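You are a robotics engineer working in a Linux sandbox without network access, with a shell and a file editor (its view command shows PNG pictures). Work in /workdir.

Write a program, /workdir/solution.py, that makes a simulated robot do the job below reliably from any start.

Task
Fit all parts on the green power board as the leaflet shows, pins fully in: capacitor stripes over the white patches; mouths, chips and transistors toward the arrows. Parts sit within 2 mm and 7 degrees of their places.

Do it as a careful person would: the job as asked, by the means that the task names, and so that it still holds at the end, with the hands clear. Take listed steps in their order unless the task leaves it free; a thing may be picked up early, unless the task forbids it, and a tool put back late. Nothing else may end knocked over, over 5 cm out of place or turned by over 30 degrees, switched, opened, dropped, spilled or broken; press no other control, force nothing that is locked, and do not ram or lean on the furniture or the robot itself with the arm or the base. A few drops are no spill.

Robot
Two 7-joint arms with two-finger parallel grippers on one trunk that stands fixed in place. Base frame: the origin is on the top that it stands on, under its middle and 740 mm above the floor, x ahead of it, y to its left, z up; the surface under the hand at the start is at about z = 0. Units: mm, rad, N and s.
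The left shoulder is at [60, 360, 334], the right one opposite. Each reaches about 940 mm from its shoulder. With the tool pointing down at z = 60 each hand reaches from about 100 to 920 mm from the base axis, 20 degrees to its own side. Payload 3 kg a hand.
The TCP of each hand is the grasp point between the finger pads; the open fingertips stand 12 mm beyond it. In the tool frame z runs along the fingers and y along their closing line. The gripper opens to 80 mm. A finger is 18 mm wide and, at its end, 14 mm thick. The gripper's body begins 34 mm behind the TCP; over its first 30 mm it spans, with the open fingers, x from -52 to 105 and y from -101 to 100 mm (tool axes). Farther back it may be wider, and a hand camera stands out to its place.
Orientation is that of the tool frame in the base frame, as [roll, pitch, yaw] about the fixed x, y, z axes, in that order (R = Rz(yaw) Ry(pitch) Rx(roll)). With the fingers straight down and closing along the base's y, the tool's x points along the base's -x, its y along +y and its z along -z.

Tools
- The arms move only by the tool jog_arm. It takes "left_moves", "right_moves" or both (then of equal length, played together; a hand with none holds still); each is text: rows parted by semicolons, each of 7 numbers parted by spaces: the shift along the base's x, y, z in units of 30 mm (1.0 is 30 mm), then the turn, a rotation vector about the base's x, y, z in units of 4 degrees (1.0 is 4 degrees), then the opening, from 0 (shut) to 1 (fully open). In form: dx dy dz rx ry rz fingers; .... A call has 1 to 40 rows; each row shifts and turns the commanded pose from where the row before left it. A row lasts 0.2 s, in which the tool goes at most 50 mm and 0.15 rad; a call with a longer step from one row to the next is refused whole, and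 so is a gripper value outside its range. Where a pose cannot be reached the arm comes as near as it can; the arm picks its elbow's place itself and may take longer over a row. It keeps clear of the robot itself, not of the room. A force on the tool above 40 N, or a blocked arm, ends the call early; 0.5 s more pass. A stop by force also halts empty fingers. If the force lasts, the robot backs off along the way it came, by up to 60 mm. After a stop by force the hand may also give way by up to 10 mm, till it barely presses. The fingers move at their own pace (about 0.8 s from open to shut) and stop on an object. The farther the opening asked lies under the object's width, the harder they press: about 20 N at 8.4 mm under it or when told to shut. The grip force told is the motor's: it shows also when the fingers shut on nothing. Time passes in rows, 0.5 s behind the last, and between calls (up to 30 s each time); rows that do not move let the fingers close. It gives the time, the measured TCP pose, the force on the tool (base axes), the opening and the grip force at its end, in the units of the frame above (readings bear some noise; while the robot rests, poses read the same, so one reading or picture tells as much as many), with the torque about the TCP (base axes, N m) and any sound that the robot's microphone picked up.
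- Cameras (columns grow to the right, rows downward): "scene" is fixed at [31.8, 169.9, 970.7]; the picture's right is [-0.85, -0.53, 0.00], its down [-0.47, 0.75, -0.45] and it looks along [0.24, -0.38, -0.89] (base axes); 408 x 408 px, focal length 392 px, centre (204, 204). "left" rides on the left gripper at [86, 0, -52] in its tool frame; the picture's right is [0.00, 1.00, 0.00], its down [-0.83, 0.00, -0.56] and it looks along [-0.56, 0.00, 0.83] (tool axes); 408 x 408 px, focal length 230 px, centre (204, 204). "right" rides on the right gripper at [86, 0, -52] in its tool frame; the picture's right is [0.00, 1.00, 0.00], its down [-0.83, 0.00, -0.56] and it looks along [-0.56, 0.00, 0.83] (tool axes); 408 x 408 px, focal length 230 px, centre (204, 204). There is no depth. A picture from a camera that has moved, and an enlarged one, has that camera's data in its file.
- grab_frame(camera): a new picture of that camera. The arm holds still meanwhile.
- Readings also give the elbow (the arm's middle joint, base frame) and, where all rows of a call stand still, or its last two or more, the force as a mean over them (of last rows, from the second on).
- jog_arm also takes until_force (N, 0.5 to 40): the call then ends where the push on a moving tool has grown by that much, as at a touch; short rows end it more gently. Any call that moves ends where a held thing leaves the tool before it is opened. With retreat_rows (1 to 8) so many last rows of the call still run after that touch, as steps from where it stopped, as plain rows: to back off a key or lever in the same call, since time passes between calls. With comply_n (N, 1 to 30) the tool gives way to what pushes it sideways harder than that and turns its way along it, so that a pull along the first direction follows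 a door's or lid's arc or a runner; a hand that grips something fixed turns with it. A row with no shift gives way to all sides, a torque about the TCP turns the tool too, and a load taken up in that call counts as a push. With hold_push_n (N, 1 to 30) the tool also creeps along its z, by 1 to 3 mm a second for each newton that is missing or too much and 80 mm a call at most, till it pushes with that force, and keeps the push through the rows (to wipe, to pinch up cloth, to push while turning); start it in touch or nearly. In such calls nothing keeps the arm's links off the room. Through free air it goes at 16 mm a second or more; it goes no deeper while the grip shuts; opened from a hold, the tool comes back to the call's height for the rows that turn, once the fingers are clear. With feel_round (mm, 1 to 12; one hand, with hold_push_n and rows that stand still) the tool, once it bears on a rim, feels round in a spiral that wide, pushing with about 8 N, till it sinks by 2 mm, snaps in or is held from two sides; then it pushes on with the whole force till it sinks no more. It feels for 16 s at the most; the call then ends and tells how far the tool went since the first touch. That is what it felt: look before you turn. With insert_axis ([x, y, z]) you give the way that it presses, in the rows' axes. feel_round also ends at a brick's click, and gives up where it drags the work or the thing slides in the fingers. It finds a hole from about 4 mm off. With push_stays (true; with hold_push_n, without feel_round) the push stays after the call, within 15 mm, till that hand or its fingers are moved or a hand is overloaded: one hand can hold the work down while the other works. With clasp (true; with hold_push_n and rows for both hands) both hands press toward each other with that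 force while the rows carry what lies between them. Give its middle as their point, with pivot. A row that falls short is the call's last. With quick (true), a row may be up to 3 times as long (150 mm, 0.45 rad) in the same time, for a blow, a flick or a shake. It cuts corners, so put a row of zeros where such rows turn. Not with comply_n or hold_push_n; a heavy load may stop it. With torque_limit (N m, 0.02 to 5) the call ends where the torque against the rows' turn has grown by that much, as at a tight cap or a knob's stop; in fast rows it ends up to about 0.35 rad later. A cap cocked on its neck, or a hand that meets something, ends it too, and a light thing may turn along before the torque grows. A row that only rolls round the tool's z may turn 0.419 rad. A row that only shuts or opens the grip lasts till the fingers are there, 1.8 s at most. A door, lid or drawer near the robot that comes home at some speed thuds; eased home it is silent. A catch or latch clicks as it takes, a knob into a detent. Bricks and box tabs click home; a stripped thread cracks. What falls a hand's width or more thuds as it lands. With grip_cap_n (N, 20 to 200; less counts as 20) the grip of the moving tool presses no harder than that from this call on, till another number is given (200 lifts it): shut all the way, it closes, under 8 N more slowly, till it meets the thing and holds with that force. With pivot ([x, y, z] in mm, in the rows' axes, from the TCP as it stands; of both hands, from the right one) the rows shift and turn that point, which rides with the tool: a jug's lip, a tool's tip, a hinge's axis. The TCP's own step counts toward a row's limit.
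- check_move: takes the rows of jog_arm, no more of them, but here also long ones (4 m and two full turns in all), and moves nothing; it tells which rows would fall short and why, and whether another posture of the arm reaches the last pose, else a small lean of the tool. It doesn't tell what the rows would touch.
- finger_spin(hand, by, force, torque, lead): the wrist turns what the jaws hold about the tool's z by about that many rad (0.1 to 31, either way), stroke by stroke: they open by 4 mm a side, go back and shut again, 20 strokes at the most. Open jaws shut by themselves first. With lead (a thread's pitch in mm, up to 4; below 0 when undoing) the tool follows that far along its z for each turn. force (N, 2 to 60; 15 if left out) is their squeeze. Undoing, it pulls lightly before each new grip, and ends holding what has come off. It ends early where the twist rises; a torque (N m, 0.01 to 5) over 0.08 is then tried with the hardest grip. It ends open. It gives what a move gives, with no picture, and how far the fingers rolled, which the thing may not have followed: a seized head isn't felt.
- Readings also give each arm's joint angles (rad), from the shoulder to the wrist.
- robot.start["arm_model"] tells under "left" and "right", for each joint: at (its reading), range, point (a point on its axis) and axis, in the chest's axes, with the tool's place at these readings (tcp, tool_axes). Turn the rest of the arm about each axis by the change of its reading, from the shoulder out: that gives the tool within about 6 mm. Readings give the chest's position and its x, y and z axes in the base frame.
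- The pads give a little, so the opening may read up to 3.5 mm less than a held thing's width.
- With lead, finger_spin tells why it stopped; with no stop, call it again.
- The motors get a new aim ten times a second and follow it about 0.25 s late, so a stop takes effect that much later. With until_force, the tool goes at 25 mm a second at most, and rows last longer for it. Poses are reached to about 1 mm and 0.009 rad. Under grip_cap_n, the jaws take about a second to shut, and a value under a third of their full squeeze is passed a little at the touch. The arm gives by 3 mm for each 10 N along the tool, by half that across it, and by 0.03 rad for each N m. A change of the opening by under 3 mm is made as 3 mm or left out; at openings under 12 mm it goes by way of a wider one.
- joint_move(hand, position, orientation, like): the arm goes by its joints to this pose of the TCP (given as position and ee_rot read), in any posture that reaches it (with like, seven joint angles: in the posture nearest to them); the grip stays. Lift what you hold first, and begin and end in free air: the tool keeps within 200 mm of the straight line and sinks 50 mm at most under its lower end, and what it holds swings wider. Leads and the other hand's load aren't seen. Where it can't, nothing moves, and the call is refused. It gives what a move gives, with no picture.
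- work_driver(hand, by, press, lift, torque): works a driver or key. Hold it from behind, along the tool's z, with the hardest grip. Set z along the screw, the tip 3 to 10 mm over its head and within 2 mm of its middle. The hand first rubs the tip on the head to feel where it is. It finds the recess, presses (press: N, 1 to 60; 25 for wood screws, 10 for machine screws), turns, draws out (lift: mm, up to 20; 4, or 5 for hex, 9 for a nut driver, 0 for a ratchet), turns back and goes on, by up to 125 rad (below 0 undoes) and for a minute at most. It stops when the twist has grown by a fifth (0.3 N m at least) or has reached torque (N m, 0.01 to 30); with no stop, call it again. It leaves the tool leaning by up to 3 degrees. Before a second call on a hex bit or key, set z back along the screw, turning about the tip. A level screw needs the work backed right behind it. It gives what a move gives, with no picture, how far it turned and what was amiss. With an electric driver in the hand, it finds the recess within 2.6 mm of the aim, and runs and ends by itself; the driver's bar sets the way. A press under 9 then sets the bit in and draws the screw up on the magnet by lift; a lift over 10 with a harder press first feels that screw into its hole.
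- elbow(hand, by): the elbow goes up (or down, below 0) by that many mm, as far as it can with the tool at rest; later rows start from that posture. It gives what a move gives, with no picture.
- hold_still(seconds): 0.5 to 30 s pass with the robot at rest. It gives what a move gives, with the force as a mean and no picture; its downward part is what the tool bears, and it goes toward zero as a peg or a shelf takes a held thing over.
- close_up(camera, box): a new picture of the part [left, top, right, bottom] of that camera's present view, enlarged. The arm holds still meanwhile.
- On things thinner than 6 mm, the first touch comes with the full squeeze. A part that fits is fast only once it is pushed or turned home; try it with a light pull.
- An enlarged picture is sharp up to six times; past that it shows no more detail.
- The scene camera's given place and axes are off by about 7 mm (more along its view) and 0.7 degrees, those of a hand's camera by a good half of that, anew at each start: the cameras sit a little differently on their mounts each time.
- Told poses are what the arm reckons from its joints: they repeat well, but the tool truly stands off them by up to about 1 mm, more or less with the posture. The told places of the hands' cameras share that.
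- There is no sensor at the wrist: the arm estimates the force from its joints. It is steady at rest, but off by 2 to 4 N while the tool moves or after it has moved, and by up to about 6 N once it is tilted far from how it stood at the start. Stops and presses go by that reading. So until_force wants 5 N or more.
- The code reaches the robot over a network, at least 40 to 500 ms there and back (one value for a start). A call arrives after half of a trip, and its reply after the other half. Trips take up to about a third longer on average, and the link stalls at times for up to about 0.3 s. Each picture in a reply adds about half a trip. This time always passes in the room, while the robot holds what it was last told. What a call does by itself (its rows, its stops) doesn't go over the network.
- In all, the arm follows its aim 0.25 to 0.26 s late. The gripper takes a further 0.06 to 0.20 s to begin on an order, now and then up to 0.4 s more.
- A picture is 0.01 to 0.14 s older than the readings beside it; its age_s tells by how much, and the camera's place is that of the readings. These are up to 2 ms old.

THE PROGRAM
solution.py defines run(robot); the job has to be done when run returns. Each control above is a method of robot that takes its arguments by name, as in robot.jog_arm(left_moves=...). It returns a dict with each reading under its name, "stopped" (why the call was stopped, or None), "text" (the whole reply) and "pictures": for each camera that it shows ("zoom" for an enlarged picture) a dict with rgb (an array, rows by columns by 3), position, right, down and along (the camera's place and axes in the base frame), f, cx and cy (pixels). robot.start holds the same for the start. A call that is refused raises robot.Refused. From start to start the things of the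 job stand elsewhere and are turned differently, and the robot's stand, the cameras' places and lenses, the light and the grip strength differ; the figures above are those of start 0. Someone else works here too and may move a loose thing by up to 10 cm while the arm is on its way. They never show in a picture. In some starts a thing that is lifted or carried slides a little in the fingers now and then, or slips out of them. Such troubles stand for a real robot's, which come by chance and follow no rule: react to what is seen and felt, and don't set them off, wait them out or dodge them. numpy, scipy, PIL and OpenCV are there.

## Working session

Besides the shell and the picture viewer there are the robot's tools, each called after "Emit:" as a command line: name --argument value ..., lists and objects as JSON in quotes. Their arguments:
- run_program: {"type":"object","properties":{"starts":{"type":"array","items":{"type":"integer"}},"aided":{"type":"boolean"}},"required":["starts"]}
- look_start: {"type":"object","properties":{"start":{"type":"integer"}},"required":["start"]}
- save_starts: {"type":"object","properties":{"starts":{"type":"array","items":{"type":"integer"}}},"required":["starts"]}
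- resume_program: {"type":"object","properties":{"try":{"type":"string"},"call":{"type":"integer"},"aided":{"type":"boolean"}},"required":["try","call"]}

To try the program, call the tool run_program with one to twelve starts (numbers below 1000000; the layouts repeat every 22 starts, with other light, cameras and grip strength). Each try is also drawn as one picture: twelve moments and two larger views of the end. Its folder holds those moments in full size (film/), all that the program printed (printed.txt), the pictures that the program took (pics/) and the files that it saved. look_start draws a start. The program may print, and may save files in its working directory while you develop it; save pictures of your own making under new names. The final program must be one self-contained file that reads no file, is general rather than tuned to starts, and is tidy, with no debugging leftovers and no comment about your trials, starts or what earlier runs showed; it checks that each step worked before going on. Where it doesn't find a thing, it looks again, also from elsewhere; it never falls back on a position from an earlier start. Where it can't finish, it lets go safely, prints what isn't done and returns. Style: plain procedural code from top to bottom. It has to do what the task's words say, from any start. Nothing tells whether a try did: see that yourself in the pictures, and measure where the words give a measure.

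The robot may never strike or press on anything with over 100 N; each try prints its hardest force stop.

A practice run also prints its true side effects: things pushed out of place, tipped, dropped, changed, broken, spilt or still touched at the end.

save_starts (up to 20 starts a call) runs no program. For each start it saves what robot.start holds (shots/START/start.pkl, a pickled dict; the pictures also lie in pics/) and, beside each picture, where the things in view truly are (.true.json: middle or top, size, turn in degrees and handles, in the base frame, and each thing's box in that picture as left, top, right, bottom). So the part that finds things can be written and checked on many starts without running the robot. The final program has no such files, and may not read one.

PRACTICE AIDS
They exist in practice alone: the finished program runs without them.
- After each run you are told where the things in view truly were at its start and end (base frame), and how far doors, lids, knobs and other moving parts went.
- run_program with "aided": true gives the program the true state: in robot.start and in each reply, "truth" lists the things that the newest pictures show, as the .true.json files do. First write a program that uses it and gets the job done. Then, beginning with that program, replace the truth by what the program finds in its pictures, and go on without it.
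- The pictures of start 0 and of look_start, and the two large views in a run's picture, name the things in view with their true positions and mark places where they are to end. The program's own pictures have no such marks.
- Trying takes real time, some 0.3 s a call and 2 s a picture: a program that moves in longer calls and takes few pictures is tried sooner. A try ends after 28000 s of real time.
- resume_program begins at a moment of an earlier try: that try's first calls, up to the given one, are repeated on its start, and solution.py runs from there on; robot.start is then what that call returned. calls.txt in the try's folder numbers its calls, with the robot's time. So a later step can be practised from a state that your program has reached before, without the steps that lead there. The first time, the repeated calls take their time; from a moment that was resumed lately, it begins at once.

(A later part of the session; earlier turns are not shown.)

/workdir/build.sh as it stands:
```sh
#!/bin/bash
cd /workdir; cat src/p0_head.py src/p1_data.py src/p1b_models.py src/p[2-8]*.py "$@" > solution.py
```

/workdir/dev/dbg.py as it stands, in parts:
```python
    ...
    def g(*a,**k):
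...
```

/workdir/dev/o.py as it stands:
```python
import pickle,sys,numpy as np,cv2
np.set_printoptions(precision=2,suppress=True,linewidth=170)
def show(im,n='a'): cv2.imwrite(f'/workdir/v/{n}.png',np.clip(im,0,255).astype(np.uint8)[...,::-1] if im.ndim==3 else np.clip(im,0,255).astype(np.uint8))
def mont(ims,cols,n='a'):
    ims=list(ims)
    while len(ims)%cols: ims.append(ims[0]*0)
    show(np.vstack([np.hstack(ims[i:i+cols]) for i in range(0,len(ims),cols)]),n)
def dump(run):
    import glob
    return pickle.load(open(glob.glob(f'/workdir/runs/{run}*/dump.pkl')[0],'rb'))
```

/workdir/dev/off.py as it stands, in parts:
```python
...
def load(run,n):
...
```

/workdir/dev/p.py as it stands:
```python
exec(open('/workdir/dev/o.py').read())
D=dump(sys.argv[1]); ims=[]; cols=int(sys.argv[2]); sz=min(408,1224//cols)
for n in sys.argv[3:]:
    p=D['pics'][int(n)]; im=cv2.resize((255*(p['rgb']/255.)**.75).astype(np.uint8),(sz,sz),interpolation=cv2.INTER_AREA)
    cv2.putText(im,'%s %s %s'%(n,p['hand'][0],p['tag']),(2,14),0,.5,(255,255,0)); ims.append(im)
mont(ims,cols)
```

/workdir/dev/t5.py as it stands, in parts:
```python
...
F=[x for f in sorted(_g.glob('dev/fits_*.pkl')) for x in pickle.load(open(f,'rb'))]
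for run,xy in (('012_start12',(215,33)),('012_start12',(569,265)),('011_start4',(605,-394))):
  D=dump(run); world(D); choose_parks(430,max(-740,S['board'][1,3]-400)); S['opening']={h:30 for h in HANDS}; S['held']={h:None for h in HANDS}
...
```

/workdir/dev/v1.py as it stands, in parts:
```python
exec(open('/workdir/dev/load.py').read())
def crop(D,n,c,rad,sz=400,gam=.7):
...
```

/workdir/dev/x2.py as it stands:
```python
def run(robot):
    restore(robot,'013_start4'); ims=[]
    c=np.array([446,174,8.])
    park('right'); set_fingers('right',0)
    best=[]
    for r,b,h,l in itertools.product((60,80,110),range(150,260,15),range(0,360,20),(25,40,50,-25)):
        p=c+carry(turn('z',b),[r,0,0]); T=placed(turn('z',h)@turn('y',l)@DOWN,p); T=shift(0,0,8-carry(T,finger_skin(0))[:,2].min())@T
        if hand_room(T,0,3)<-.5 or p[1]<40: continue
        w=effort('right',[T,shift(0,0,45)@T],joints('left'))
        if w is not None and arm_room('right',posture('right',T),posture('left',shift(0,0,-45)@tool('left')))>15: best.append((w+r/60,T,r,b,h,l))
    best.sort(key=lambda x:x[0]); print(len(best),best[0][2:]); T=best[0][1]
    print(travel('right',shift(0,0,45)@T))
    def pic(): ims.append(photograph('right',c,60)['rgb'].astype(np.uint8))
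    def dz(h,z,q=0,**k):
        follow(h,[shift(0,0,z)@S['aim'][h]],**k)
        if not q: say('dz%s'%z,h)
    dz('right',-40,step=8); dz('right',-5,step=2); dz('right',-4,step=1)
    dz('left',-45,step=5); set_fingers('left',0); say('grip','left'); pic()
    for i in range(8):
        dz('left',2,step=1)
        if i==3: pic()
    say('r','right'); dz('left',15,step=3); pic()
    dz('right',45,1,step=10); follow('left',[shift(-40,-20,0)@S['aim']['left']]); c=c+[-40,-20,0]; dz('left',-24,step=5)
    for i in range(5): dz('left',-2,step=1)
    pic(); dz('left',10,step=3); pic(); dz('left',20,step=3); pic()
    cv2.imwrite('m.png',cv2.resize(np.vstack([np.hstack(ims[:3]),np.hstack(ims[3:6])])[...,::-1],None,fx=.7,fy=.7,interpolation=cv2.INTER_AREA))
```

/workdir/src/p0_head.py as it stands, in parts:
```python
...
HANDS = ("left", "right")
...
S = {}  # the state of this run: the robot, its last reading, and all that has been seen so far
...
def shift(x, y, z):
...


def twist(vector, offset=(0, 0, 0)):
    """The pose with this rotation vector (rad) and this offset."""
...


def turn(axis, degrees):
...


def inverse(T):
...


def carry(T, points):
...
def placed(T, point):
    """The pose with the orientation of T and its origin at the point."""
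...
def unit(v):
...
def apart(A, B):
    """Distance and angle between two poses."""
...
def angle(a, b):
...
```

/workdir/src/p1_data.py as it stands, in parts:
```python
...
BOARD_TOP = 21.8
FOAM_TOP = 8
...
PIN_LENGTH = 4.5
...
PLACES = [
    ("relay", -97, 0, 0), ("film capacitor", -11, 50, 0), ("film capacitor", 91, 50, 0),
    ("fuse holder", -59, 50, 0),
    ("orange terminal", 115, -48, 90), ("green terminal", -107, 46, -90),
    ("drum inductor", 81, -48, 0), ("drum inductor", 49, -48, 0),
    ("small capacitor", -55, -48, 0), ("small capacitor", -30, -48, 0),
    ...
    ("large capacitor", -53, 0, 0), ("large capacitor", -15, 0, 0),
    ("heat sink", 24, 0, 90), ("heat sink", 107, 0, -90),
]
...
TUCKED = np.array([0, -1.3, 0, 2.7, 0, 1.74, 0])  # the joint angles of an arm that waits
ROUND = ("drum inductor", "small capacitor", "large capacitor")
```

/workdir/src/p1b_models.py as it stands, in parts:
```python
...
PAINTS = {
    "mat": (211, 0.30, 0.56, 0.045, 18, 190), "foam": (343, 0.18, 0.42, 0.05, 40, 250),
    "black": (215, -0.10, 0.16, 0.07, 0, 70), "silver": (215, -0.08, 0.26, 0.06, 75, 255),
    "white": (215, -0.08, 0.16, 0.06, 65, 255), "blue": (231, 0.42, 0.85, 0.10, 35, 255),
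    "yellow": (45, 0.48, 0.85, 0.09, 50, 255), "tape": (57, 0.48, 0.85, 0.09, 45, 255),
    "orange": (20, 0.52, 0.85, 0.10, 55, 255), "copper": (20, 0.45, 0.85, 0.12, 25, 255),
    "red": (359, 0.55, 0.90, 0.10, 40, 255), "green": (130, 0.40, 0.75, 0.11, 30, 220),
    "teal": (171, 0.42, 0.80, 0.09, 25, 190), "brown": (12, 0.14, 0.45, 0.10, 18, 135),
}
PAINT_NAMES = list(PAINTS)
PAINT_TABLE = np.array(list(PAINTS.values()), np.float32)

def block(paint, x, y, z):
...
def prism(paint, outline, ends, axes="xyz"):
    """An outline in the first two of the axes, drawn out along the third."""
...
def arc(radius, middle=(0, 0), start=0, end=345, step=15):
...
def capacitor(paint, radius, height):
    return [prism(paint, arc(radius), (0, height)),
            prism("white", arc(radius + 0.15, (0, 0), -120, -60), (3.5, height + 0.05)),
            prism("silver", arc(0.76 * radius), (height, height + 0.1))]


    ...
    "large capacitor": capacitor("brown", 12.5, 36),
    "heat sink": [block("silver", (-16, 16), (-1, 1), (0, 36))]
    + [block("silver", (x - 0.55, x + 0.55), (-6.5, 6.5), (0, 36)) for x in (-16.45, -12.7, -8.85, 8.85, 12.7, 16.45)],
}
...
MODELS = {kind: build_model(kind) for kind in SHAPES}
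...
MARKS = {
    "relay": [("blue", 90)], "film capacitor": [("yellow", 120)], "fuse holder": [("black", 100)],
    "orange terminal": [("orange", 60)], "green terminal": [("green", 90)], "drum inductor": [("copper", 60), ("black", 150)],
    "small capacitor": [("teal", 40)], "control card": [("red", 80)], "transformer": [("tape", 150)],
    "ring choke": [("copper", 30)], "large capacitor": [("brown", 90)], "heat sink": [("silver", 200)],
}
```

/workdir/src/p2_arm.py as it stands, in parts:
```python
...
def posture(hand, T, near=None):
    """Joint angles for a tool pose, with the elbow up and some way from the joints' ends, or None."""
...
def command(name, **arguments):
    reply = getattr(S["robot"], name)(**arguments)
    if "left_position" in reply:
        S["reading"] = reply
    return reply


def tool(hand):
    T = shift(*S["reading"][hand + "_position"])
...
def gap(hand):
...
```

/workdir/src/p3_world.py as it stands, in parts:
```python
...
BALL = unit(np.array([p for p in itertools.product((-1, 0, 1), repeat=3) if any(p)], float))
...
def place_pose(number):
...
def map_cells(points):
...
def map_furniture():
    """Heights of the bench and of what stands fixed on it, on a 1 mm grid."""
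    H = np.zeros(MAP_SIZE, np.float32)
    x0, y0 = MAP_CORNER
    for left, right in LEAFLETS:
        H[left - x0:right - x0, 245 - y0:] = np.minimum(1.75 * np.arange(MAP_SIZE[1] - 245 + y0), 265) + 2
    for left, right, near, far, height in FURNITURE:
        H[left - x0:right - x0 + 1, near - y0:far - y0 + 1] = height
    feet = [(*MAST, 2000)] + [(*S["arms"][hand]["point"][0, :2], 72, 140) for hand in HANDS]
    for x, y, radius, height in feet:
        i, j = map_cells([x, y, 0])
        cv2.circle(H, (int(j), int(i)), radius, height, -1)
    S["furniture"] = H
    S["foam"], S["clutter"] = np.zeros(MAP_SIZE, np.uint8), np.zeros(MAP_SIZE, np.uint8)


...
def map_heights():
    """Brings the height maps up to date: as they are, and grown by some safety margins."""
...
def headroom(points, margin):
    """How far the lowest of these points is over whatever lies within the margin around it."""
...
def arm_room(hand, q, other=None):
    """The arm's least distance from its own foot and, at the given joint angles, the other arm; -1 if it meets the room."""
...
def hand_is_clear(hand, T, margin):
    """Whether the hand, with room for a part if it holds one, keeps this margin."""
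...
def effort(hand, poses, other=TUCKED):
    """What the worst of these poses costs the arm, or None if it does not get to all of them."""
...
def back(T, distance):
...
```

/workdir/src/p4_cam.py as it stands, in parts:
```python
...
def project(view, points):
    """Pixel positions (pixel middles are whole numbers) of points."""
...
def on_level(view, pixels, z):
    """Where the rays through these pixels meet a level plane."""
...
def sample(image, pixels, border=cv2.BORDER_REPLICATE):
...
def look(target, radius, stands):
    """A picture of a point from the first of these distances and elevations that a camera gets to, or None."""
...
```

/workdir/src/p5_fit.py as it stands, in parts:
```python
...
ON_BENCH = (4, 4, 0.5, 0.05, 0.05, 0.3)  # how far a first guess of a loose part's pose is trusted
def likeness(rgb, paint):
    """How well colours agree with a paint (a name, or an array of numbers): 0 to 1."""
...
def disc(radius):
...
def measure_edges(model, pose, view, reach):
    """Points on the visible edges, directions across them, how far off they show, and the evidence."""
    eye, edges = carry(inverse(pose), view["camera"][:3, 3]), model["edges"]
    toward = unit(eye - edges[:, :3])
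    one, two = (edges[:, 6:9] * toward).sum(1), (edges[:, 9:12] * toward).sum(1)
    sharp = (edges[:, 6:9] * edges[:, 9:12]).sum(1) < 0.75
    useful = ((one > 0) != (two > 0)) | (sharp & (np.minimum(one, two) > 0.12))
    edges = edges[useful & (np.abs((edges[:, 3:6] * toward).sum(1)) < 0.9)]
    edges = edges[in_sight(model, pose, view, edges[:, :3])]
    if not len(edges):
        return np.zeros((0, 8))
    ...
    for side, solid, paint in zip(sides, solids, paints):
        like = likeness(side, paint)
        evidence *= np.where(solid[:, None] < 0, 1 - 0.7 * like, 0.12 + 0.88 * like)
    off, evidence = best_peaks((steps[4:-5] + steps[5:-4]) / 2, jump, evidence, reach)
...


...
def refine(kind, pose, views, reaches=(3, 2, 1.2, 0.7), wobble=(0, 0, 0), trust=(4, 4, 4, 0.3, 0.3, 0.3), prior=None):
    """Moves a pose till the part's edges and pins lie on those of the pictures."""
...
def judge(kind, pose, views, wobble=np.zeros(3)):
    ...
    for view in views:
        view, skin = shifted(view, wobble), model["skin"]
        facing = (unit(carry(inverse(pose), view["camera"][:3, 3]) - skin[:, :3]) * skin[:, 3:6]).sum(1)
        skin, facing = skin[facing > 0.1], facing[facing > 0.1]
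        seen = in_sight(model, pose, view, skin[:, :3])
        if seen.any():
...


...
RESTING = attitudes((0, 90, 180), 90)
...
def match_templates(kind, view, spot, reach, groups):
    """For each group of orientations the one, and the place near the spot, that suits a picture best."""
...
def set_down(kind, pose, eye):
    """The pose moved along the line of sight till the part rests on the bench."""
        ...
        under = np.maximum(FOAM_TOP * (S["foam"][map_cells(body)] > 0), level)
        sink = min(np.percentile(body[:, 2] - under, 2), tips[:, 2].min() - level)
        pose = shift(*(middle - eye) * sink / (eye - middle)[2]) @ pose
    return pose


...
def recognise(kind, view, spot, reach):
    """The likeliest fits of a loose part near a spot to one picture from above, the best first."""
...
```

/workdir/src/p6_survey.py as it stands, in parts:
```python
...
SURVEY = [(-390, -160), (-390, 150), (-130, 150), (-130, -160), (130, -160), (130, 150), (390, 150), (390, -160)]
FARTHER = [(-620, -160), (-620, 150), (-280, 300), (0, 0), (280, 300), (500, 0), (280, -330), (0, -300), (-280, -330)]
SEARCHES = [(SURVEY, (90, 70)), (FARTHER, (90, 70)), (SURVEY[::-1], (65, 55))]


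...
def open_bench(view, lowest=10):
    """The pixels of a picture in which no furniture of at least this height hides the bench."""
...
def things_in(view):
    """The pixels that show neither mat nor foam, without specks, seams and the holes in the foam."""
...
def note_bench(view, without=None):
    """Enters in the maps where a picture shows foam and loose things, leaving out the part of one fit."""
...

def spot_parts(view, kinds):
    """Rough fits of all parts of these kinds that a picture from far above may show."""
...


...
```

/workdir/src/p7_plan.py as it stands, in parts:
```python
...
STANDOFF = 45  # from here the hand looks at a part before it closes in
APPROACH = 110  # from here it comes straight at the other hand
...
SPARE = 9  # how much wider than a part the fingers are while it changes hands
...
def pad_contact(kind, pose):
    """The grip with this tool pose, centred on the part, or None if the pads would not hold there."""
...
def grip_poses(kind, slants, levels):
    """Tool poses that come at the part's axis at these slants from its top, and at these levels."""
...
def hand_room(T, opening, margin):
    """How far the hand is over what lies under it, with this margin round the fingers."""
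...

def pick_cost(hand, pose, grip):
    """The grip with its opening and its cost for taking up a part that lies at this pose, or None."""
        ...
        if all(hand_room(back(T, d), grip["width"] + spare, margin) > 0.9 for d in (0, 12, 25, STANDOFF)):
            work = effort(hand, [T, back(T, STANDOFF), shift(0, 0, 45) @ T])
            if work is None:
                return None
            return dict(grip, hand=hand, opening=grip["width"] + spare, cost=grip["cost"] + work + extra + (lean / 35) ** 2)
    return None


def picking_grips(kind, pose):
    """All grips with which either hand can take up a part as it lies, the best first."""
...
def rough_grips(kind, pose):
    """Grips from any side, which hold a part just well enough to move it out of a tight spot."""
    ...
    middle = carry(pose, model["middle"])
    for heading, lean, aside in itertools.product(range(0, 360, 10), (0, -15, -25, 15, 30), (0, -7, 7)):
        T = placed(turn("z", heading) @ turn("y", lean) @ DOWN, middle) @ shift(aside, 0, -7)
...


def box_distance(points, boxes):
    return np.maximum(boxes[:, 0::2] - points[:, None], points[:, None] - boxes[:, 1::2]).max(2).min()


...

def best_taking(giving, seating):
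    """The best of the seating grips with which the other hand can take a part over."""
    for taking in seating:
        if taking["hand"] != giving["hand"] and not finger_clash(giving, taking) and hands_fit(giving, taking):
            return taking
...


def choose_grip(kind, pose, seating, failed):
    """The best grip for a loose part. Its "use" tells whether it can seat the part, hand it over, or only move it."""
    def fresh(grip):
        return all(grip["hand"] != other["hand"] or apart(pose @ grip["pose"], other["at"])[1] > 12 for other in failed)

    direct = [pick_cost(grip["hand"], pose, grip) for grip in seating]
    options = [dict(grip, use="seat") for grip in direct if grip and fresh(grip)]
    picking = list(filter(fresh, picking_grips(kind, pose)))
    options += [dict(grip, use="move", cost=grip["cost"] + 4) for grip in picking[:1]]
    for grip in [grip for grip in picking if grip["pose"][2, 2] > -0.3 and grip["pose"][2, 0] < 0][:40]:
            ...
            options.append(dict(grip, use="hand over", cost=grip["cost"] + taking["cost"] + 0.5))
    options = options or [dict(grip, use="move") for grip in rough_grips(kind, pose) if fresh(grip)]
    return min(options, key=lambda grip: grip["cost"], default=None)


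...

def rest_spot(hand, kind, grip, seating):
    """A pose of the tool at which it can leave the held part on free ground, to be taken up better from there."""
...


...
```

View /workdir/runs/019_start4/m.png

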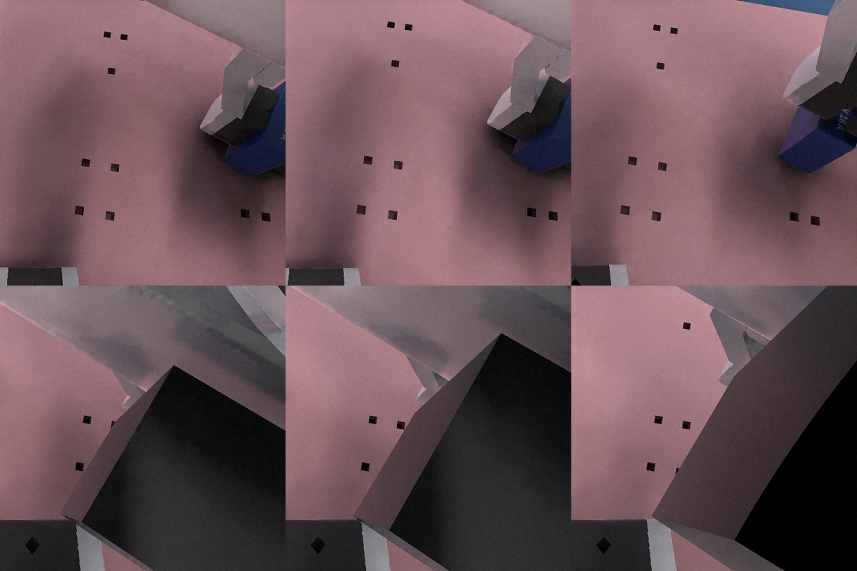

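```bash
cd /workdir && python3 dev/p.py 013_start15 4 111 112 113 114 115 116 117 118 119 120 121 110; python3 - <<'E'
exec(open('/workdir/dev/o.py').read())
D=dump('013_start15'); 
for x in D['pics'][121]['truth']: print(str(x)[:200])
E
```

```text
{'name': 'fuse holder', 'centre': [450.0, -87.0, 6.0], 'size': [32.0, 12.0, 22.0], 'yaw': 164.0, 'tilt': 90, 'foot_top_z': [0.0, 12.0]}
{'name': 'yellow film capacitor', 'centre': [529.0, 186.0, 6.0], 'size': [26.0, 11.0, 24.0], 'yaw': -120.0, 'tilt': 90, 'foot_top_z': [0.0, 11.0]}
{'name': 'yellow film capacitor', 'centre': [370.0, -26.0, 30.0], 'size': [26.0, 11.0, 24.0], 'yaw': -90.0, 'tilt': 0, 'foot_top_z': [18.0, 42.0]}
{'name': 'blue relay', 'centre': [320.0, 61.0, 30.0], 'size': [29.0, 13.0, 26.0], 'yaw': -90.0, 'tilt': 0, 'foot_top_z': [18.0, 43.0]}
{'name': 'green terminal', 'centre': [511.0, 128.0, 7.0], 'size': [24.0, 13.0, 24.0], 'yaw': -33.0, 'tilt': 90, 'foot_top_z': [0.0, 13.0]}
{'name': 'orange terminal', 'centre': [272.0, -152.0, 30.0], 'size': [16.0, 13.0, 24.0], 'yaw': 0.0, 'tilt': 0, 'foot_top_z': [18.0, 42.0]}
{'name': 'drum inductor', 'centre': [409.0, -491.0, 9.0], 'size': [18.0, 18.0, 26.0], 'yaw': 61.0, 'tilt': 90, 'foot_top_z': [0.0, 18.0]}
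{'name': 'drum inductor', 'centre': [423.0, -46.0, 9.0], 'size': [18.0, 18.0, 26.0], 'yaw': -148.0, 'tilt': 90, 'foot_top_z': [0.0, 18.0]}
{'name': 'small capacitor', 'centre': [140.0, -135.0, 8.0], 'size': [16.0, 16.0, 30.0], 'yaw': -133.0, 'tilt': 90, 'foot_top_z': [0.0, 16.0]}
{'name': 'small capacitor', 'centre': [272.0, 18.0, 32.0], 'size': [16.0, 16.0, 30.0], 'yaw': -87.0, 'tilt': 0, 'foot_top_z': [18.0, 47.0]}
{'name': 'small capacitor', 'centre': [522.0, 47.0, 8.0], 'size': [16.0, 16.0, 30.0], 'yaw': 55.0, 'tilt': 90, 'foot_top_z': [0.0, 16.0]}
{'name': 'small capacitor', 'centre': [340.0, 415.0, 8.0], 'size': [16.0, 16.0, 30.0], 'yaw': -104.0, 'tilt': 90, 'foot_top_z': [-3.0, 19.0]}
{'name': 'ring choke', 'centre': [503.0, -8.0, 17.0], 'size': [28.0, 18.0, 33.0], 'yaw': 175.0, 'tilt': 0, 'foot_top_z': [0.0, 33.0]}
{'name': 'large transformer', 'centre': [526.0, -283.0, 18.0], 'size': [36.0, 34.0, 35.0], 'yaw': 43.0, 'tilt': 0, 'foot_top_z': [0.0, 35.0]}
{'name': 'red control card', 'centre': [193.0, -379.0, 4.0], 'size': [38.0, 10.0, 38.0], 'yaw': 93.0, 'tilt': 97, 'foot_top_z': [-3.0, 11.0]}
{'name': 'large capacitor', 'centre': [201.0, 302.0, 12.0], 'size': [25.0, 25.0, 40.0], 'yaw': -85.0, 'tilt': 90, 'foot_top_z': [-5.0, 30.0]}
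```

View /workdir/v/a.png

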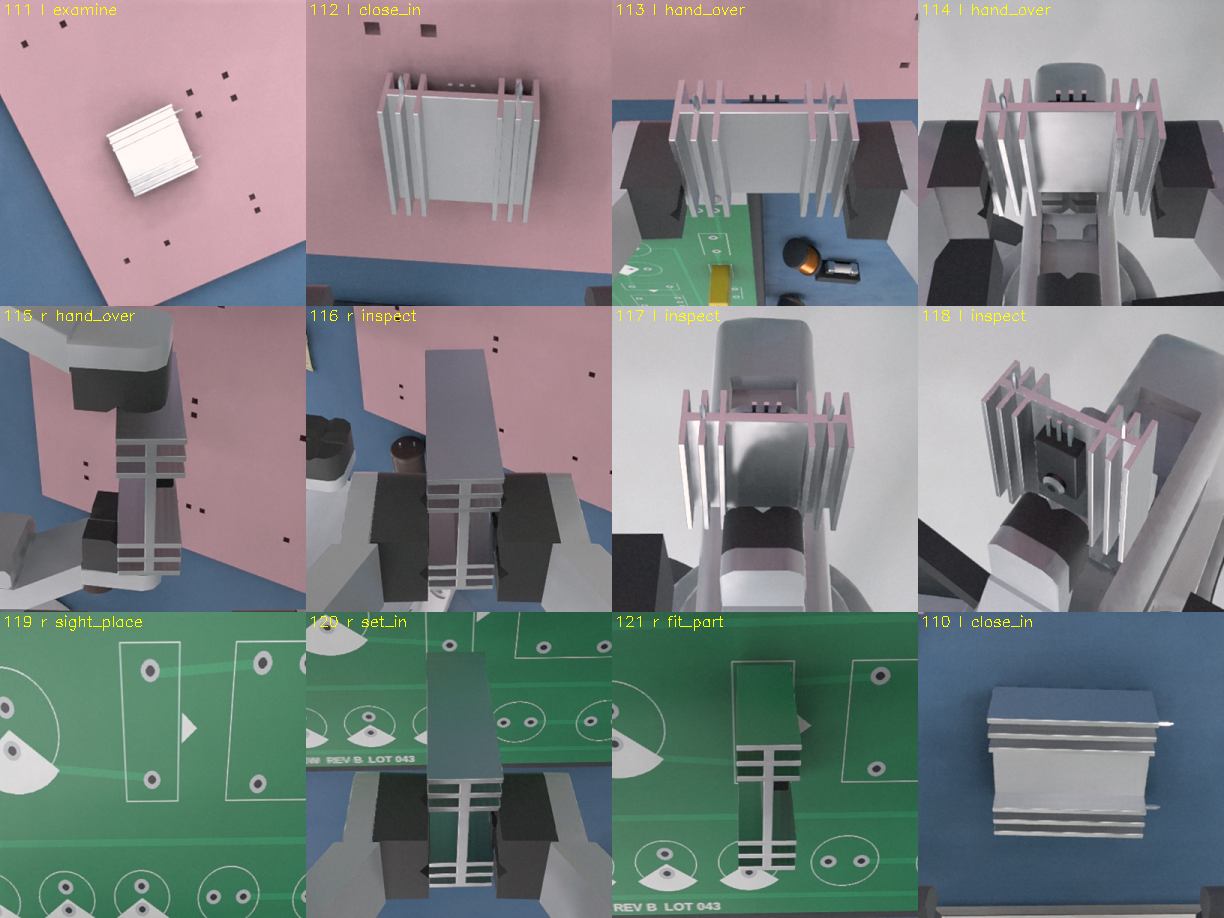

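```bash
cd /workdir && cat > /tmp/a.py <<'E'
exec(open('/workdir/dev/load.py').read())
D=dump('013_start15'); S.update(D['S']); S['fitted']=[]; S['seen']=[]; map_furniture(); map_heights()
ev=[e for e in D['ev'] if e[0]=='inspect'][-1]; g=ev[2]
def flat(n,kind,g,y,holder='right',s=10):
    p=D['pics'][n]; pose=p['tools'][holder]@inverse(g['pose'])
    x,z=np.meshgrid(np.arange(-20,20,1/s),np.arange(38,-6,-1/s))
    im=sample(p['rgb'],project(p,carry(pose,np.stack([x,np.full_like(x,y),z],-1)))); im=(255*(im/255.)**.6).astype(np.uint8)
    for k in range(-15,20,5): im[::6,(k+20)*s]=(255,255,0)
    for k in range(0,38,5): im[(38-k)*s,::6]=(255,255,0); cv2.putText(im,str(k),(0,(38-k)*s),0,.4,(255,255,0))
    print(carry(inverse(pose),p['camera'][:3,3])); return im
mont([flat(118,'heat sink',g,y) for y in (-1,-5.5)]+[flat(117,'heat sink',g,1)],3)
E
python3 /tmp/a.py
```

```text
[ -45.48  -73.3  -113.18]
[ -45.48  -73.3  -113.18]
[  -3.03   80.44 -116.78]
```

View /workdir/v/a.png

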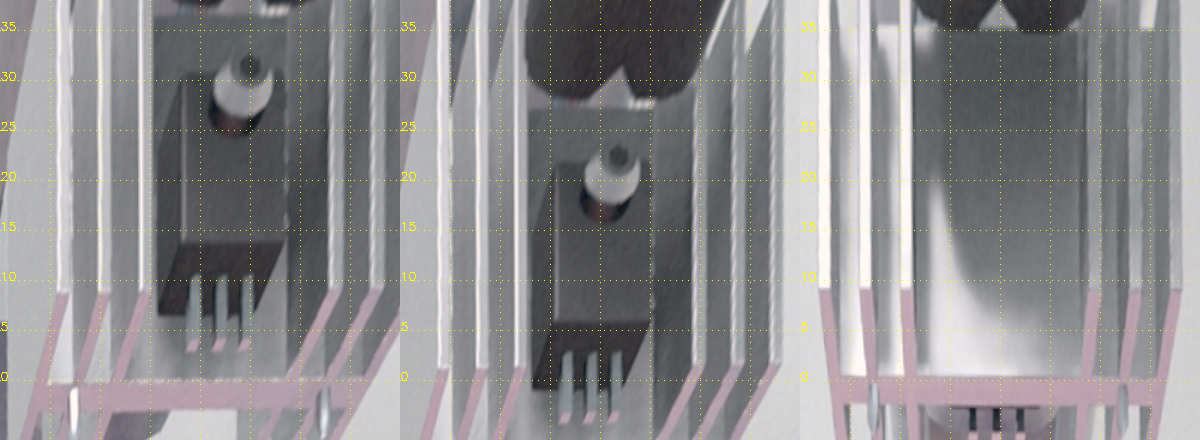

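```bash
cd /workdir && cat > /tmp/a.py <<'E'
exec(open('/workdir/dev/load.py').read())
ims=[]
for run in ('011_start4','012_start7','012_start12','012_start15','013_start4','013_start15'):
    D=dump(run); c=[]
    for n,p in enumerate(D['pics']):
        for x in p.get('truth') or []:
            if x['name']=='red control card':
                P=np.array(x['centre']); px=project(p,P); d=np.linalg.norm(P-p['camera'][:3,3]); s=p['f']/d
                if (px>40).all() and (px<368).all() and s>2: c.append((s,n,px,x['tilt']))
    for s,n,px,t in sorted(c,key=lambda x:-x[0])[:3]:
        k=300/60/s; A=np.array([[k,0,150-k*px[0]],[0,k,150-k*px[1]]]); im=cv2.warpAffine(D['pics'][n]['rgb'],A,(300,300),flags=cv2.INTER_CUBIC); im=(255*(im/255.)**.65).astype(np.uint8)
        cv2.putText(im,'%s %d t%d'%(run,n,t),(2,12),0,.45,(255,255,0)); ims.append(im)
mont(ims[:12],4)
E
python3 /tmp/a.py
```

```text
(no output)
```

View /workdir/v/a.png

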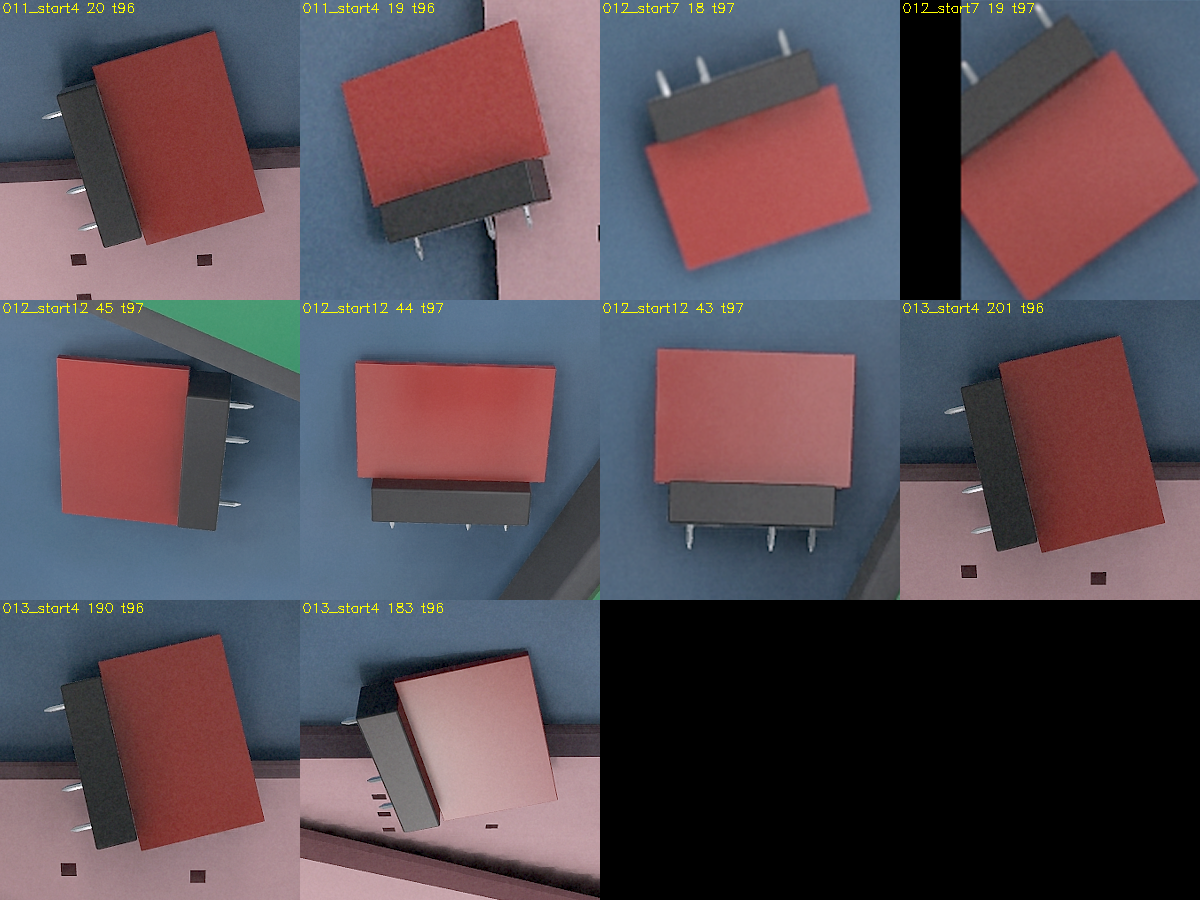

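```bash
cd /workdir && cp -r src src_old1 && python3 - <<'E'
def sub(path, *pairs):
    s=open(path).read()
    for a,b in pairs:
        assert s.count(a)==1,(path,a,s.count(a))
        s=s.replace(a,b)
    open(path,'w').write(s)
sub('src/p1_data.py',
 ('ROUND = ("drum inductor", "small capacitor", "large capacitor")','ROUND = ("drum inductor", "small capacitor", "large capacitor")\nEITHER_WAY = ("film capacitor", "fuse holder", "drum inductor", "ring choke")'))
sub('src/p1b_models.py',
 ('"brown": (12, 0.14, 0.45, 0.10, 18, 135),\n','"brown": (12, 0.14, 0.45, 0.10, 18, 135),\n    "mirror": (215, -0.08, 0.26, 0.06, 75, 255),\n'),
 ('PAINT_TABLE = np','MIRROR = PAINT_NAMES.index("mirror")\nPAINT_TABLE = np'),
 ('''    return [prism(paint, arc(radius), (0, height)),
            prism("white", arc(radius + 0.15, (0, 0), -120, -60), (3.5, height + 0.05)),
            prism("silver", arc(0.76 * radius), (height, height + 0.1))]''',
  '''    can = np.vstack([prism(paint, arc(radius), (0.6, height - 0.8))[1], prism(paint, arc(radius - 0.7), (0, height))[1]])
    return [(paint, can), prism("white", arc(radius + 0.15, (0, 0), -120, -60), (3.5, height - 0.4)),
            prism("silver", arc(0.76 * radius), (height, height + 0.1))]'''),
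 ('''[block("silver", (-16, 16), (-1, 1), (0, 36))]
    + [block("silver", (x''','''[block("mirror", (-16, 16), (-1, 1), (0, 36)), block("black", (-5, 5), (-5.5, -1), (6, 22))]
    + [block("mirror", (x'''))
sub('src/p5_fit.py',
 ('''        like = likeness(side, paint)
        evidence *= np.where(solid[:, None] < 0, 1 - 0.7 * like, 0.12 + 0.88 * like)''',
  '''        like, floor = likeness(side, paint), np.where(paint == MIRROR, 0.6, 0.12)
        evidence *= np.where(solid[:, None] < 0, 1 - 0.7 * like, floor + (1 - floor) * like)'''),
 ('''        facing = (unit(carry(inverse(pose), view["camera"][:3, 3]) - skin[:, :3]) * skin[:, 3:6]).sum(1)
        skin, facing = skin[facing > 0.1], facing[facing > 0.1]
''','''        toward = unit(carry(inverse(pose), view["camera"][:3, 3]) - skin[:, :3])
        facing = (toward * skin[:, 3:6]).sum(1)
        mirrored = (2 * facing[:, None] * skin[:, 3:6] - toward) @ pose[:3, :3].T @ view.get("up", (0, 0, 1))
        telling = (facing > 0.1) & ((skin[:, 7] != MIRROR) | (mirrored > 0))  # bright metal that mirrors the bench isn't
        skin, facing = skin[telling], facing[telling]
'''),
 ('''        sink = min(np.percentile(body[:, 2] - under, 2), tips[:, 2].min() - level)
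''','''        in_holes = any(PLACES[n][0] == kind and np.linalg.norm((S["board"] @ place_pose(n) - pose)[:2, 3]) < 4
                       for n in range(len(PLACES)))
        sink = min(np.percentile(body[:, 2] - under, 2), tips[:, 2].min() - level + PIN_LENGTH * in_holes)
'''))
sub('src/p2_arm.py',
 ('''        S["reading"] = reply
    return reply''','''        S["reading"] = reply
        for hand in HANDS:
            if S["held"][hand] and gap(hand) < 0.6:
                S["held"][hand], S["lost at"] = None, tool(hand)[:3, 3]
    return reply'''))
sub('src/p3_world.py',('S["arms"][hand]["point"][0, :2], 72, 140)','S["arms"][hand]["point"][0, :2], 75, 140)'))

s=open('src/p6_survey.py').read()
s=s[:s.index('def spot_parts')].replace('''SEARCHES = [(SURVEY, (90, 70)), (FARTHER, (90, 70)), (SURVEY[::-1], (65, 55))]
''','''FROM_ABOVE = [(400, 90), (400, 70), (330, 60)]  # distances and elevations of the camera
FROM_ASIDE = [(340, 65), (340, 55), (300, 90)]
FROM_NEAR = [(230, 90), (230, 75), (320, 90), (320, 70), (230, 60), (400, 60)]
''')+'''def rough_fit(kind, view, spot, reach):
    tries = [refine(kind, set_down(kind, T, view["camera"][:3, 3]), [view], (3, 2), trust=ON_BENCH)
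             for _, T in match_templates(kind, view, spot, reach, RESTING)[:2]]
    return max(tries, key=lambda f: f["score"])


def spot_parts(view, kinds):
    """Rough fits of all parts of these kinds that a picture from far above may show."""
    scale = view["f"] / view["camera"][2, 3]
    things = things_in(view)
    things[cv2.dilate(cv2.morphologyEx(things, cv2.MORPH_OPEN, disc(24 * scale)), disc(scale)) > 0] = 0
    things *= open_bench(view)
    density = cv2.GaussianBlur(things.astype(np.float32), (0, 0), 5 * scale)
    peaks = np.argwhere((density > 0.45) & (density == cv2.dilate(density, disc(12 * scale))))[:, ::-1]
    areas = {paint: cv2.boxFilter(likeness(view["rgb"], paint) * things, -1, (int(40 * scale),) * 2) * 1600 for paint in PAINTS}
    fits, done = [], []
    for pixel in peaks:
        spot = on_level(view, pixel, 12)
        if all(np.linalg.norm(spot - other) > 10 for other in done):
            done.append(spot)
            fits += [rough_fit(kind, view, spot, 14) for kind in kinds
                     if any(areas[paint][pixel[1], pixel[0]] > least for paint, least in MARKS[kind])]
    return [f for f in fits if f["colours"] > 0.1]


def middle_of(fit):
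    return carry(fit["pose"], MODELS[fit["kind"]]["middle"])


def lies_near(fit, spot, distance):
    return np.linalg.norm((middle_of(fit) - spot)[:2]) < distance


def is_loose(fit):
    """Whether a fit is not just one of the parts that are in the board already."""
    return not any(lies_near(fit, (S["board"] @ place_pose(n))[:3, 3], 11) for n in S["fitted"])


def quality(fit):
    return fit["colours"] + 2 * fit["edges"]


def sort_out(fits):
    """The fits, the best first, with a mark on those whose place a better one explains."""
    kept = []
    for fit in sorted(fits, key=lambda f: -f["score"]):
        near = [other for other in kept if lies_near(other, middle_of(fit), 14)]
        if all(other["kind"] != fit["kind"] for other in near):
            kept.append(dict(fit, rival=bool(near)))
    return sorted(kept, key=lambda f: f["rival"] - quality(f))


def convincing(fit):
    return fit["colours"] > 0.05 and fit["edges"] > 0.25


def scan(target, kinds, stands):
    """Looks over a stretch of the bench and notes the parts of these kinds that lie there."""
    view = look(target * [1, 1, 0], 190, stands)
    if view:
        note_bench(view)
        S["seen"] = sort_out(S["seen"] + spot_parts(view, kinds))
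        map_heights()


def scan_board(kind):
    """Looks for a part that has fallen on the board."""
    view = look(S["board"][:3, 3], 150, FROM_ASIDE[::-1])
    spots = carry(S["board"], [(x, y, BOARD_TOP + 8) for x in range(-120, 121, 30) for y in range(-60, 61, 30)])
    fits = [rough_fit(kind, view, spot, 18) for spot in spots] if view else []
    S["seen"] = sort_out(S["seen"] + sort_out([f for f in fits if is_loose(f) and convincing(f)])[:2])


def survey(kinds, spots, stands):
    for x, y in spots:
        scan(carry(S["board"], [x, y, 0]), kinds, stands)


def examine(candidate):
    """A close look at a part that was seen from afar: its likeliest fits and the picture, or None if it is not there."""
    kind, spot = candidate["kind"], middle_of(candidate)
    S["seen"] = [fit for fit in S["seen"] if fit is not candidate]
    view = look(spot, 80, FROM_NEAR)
    for reach in (16, 60) if view else ():
        fits = recognise(kind, view, spot, reach)
        if not convincing(fits[0]) or not is_loose(fits[0]):
            continue
        there = middle_of(fits[0])
        rivals = [recognise(other, view, there, 14)[0]
                  for other in {f["kind"] for f in S["seen"] if lies_near(f, there, 14)} - {kind}]
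        if all(rival["score"] < fits[0]["score"] or not lies_near(rival, there, 12) for rival in rivals):
            S["seen"] = [f for f in S["seen"] if not lies_near(f, there, 12)]
            note_bench(view, fits[0])
            map_heights()
            return fits, view
    return None


def locate(kind):
    """Finds a loose part of this kind, looking farther and farther afield."""
    lost = S.pop("lost at", None)
    if lost is not None:
        scan(lost, [kind], FROM_ASIDE[::-1])
        if apart(shift(*lost * [1, 1, 0]), S["board"])[0] < 220:
            scan_board(kind)
    for stage in range(6):
        while candidate := next((fit for fit in S["seen"] if fit["kind"] == kind), None):
            if found := examine(candidate):
                return found
            if stage == 0 and not candidate["rival"] and quality(candidate) > 1:
                scan(middle_of(candidate), [kind], FROM_ASIDE[::-1])
                stage = 0.5
        if stage == 1:
            scan_board(kind)
        elif stage < 5:
            survey([kind], FARTHER if stage in (2, 4) else SURVEY, FROM_ABOVE if stage < 3 else FROM_ASIDE)
    return None
'''
open('src/p6_survey.py','w').write(s)

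sub('src/p7_plan.py',
 ('''            work = effort(hand, [T, back(T, STANDOFF), shift(0, 0, 45) @ T])
            if work is None:
                return None
''','''            work = effort(hand, [T, back(T, STANDOFF), lifted(T)])
            if work is None:
                return None
'''),
 ('''def pick_cost(''','''def lifted(T):
    """Where a part is taken from this pose: mostly up, and somewhat back along the fingers."""
    return shift(0, 0, 25) @ back(T, 25)


def pick_cost('''),
 ('(0, -15, -25, 15, 30), (0, -7, 7))','(0, -15, -25, 15, 30, 42), (0, -7, 7))'),
 ('''def box_distance(''','''def sticks_in_foam(kind, pose):
    tips = carry(pose, MODELS[kind]["tips"])
    low = tips[tips[:, 2] < FOAM_TOP + 1.5]
    return pose[2, 2] > 0.6 and S["foam"][map_cells(low[:, None] + 3 * BALL)].any()


def prying_grips(kind, pose):
    """Grips with which a part is levered out of the foam over its own edge; "path" has the tool's poses."""
    model, found = MODELS[kind], []
    sole = model["skin"][model["skin"][:, 2] < 1.5, :3]
    for grip_pose, slant in grip_poses(kind, (-42, -35, -28, -21, 21, 28, 35, 42), (9, 11, 13, 16)):
        grip = pad_contact(kind, grip_pose)
        if grip is None:
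            continue
        way = unit(grip_pose[:3, 2] * [1, 1, 0])
        edge, toward = (sole @ way).max(), pose[:3, :3] @ way
        lever = edge - (np.hypot(*model["tips"][0, :2]) if kind in ROUND else (model["tips"] @ way).max())
        degrees = max(np.degrees(np.arctan2(PIN_LENGTH, lever)) + 6, np.degrees(np.arctan2(edge, 0.85 * model["middle"][2])) + 10)
        degrees += np.degrees(np.arcsin(toward[2]))
        poses = [pose @ twist(np.cross([0, 0, 1], way) * np.radians(k), edge * way) @ shift(*-edge * way)
                 for k in np.linspace(0, degrees, 9)]
        path = [T @ grip["pose"] for T in poses]
        backing = S["foam"][map_cells(pose[:3, 3] + np.arange(10, 110)[:, None] * toward)].mean()
        crowded = headroom(carry(poses[-1], model["skin"][::7, :3]), 0) < -3
        for hand in HANDS:
            option = pick_cost(hand, pose, grip)
            if option and all(hand_room(T, option["opening"], 1) > 0.9 for T in path[::2] + [back(path[-1], STANDOFF)]):
                work = effort(hand, path[::2] + [back(path[-1], STANDOFF)])
                if work is not None:
                    cost = option["cost"] + work + degrees / 25 + 3 * (1 - backing) + 3 * crowded
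                    found.append(dict(option, path=path[1:], use="pry", cost=cost))
    return found


def box_distance('''),
 ('''def best_taking(giving, seating):
    """The best of the seating grips with which the other hand can take a part over."""
    for taking in seating:
''','''def best_taking(giving, seating, near=None):
    """The best of the seating grips with which the other hand can take a part over, if possible near a given one."""
    for taking in seating if near is None else sorted(seating, key=lambda grip: grip["cost"] + apart(grip["pose"], near)[1] / 40):
'''),
 ('''def choose_grip(kind, pose, seating, failed):
    """The best grip for a loose part. Its "use" tells whether it can seat the part, hand it over, or only move it."""
    def fresh(grip):
        return all(grip["hand"] != other["hand"] or apart(pose @ grip["pose"], other["at"])[1] > 12 for other in failed)

    direct = [pick_cost(grip["hand"], pose, grip) for grip in seating]
    options = [dict(grip, use="seat") for grip in direct if grip and fresh(grip)]
    picking = list(filter(fresh, picking_grips(kind, pose)))
''','''def untried(grips, pose, failed, ready):
    """The grips unlike those that have failed, the best first; those that a ready hand has little way to cost less."""
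    found = []
    for grip in filter(None, grips):
        T = pose @ grip["pose"]
        if all(grip["hand"] != hand or apart(T, at)[1] > 20 for hand, at in failed):
            detour = 0 if ready is None else min(apart(T, tool(ready))[1] / 50, 0.8) if grip["hand"] == ready else 1
            found.append(dict(grip, cost=grip["cost"] + detour))
    return sorted(found, key=lambda grip: grip["cost"])


def choose_grip(kind, pose, seating, failed, ready=None):
    """The best grip for a loose part. Its "use" is to seat the part, to hand it over, only to move it, or to pry it."""
    if sticks_in_foam(kind, pose):
        return next(iter(untried(prying_grips(kind, pose), pose, failed, ready)), None)
    direct = untried([pick_cost(grip["hand"], pose, grip) for grip in seating], pose, failed, ready)
    options = [dict(grip, use="seat") for grip in direct]
    picking = untried(picking_grips(kind, pose), pose, failed, ready)
'''),
 ('for grip in rough_grips(kind, pose) if fresh(grip)]','for grip in untried(rough_grips(kind, pose), pose, failed, ready)]'))
s=open('src/p7_plan.py').read()
s=s[:s.index('def rest_spot')]+'''def free_spots():
    """Spots of the bare mat with room round them, those within easy reach of both arms first."""
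    spots = np.array([(x, y, 0.0) for x in range(180, 600, 20) for y in range(-420, 421, 20)])
    spots = spots[S["heights"][20][map_cells(spots[:, None] + np.array([(x, y, 0) for x, y in arc(14, step=45)]))].max(1) < 1]
    tall = cv2.distanceTransform((S["heights"][0] < 60).astype(np.uint8), cv2.DIST_L2, 5)[map_cells(spots)]
    costs, chosen = np.hypot(spots[:, 0] - 400, spots[:, 1]) + 4 * np.maximum(130 - tall, 0), []
    for spot in spots[np.argsort(costs)]:
        if all(np.linalg.norm(spot - other) > 50 for other in chosen):
            chosen.append(spot)
    return chosen[:10]


def rest_spot(hand, kind, grip, seating):
    """A pose of the tool at which it can leave the held part on free ground, to be taken up better from there."""
    model, pose = MODELS[kind], tool(hand) @ inverse(grip["pose"])
    up, options = -grip["pose"][:3, 2], []
    sides = [unit(up * [1, 1, 0])] if kind in ROUND else [sign * axis for axis in np.eye(3)[:2] for sign in (1, -1)]
    sides = [side for side in (np.eye(3)[2], -np.eye(3)[2], *sides) if side @ up > 0.7] or [up]
    rests_at = [twist(unit(np.cross(pose[:3, :3] @ side, [0, 0, 1])) * np.radians(angle(pose[2, :3], side))) @ pose for side in sides]
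    for spot in free_spots():
        for rest, heading in itertools.product(rests_at, range(0, 360, 45)):
            there = placed(turn("z", heading) @ rest, spot) @ shift(*-model["middle"])
            there = shift(0, 0, -carry(there, model["corners"])[:, 2].min()) @ there
            T = there @ grip["pose"]
            short = max(0, 1.5 - hand_room(T, grip["width"] + SPARE, 3))
            T = shift(0, 0, short) @ T
            work = effort(hand, [T, back(T, STANDOFF), shift(0, 0, STANDOFF) @ T]) if short < 10 else None
            if work is not None:
                options.append((work + short / 3 + len(options) / 16, T, there))
        if len(options) > 16:
            break
    options.sort(key=lambda option: option[0])
    for _, T, there in options[:10] if seating else ():
        if (choose_grip(kind, there, seating, []) or {"use": "move"})["use"] != "move":
            return T, there
    return options[0][1:] if options else None


def meeting(poses):
    """A pose of a part at which each hand can take its pose relative to it (given by hand), or None."""
    a, b = poses["left"][:3, 2], poses["right"][:3, 2]
    across = unit(b - a)
    up = unit(np.cross(np.cross(across, -a - b + 0.01 * poses["left"][:3, 0]), across))
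    level = np.eye(4)
    level[:3, :3] = np.cross(across, up), across, up
    spots = carry(S["board"], [(x, y, 150) for x in (-280, -230, -330, -400, 280, 230, 330) for y in (35, 90)])
    best = (np.inf, None)
    for spot in sorted(spots, key=lambda p: np.hypot(p[0] - 400, p[1])):
        for heading, pitch, roll in itertools.product((0, -25, 25), (0, -25), (0, -20, 20)):
            part = placed(turn("z", heading) @ turn("y", pitch) @ turn("x", roll) @ level, spot)
            ways = {hand: [part @ poses[hand], back(part @ poses[hand], APPROACH)] for hand in HANDS}
            cost = (abs(heading) + abs(pitch) + abs(roll)) / 150
            if cost > best[0] or not all(hand_is_clear(hand, T, 20) for hand in HANDS for T in ways[hand]):
                continue
            works = [effort(hand, ways[hand]) for hand in HANDS]
            if None not in works and cost + max(works) < best[0]:
                if arm_room("left", posture("left", ways["left"][1]), posture("right", ways["right"][0])) > 25:
                    best = (cost + max(works), part)
        if best[0] < 0.5:
            break
    return best[1]
'''
open('src/p7_plan.py','w').write(s)
E
```

```text
(no output)
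```

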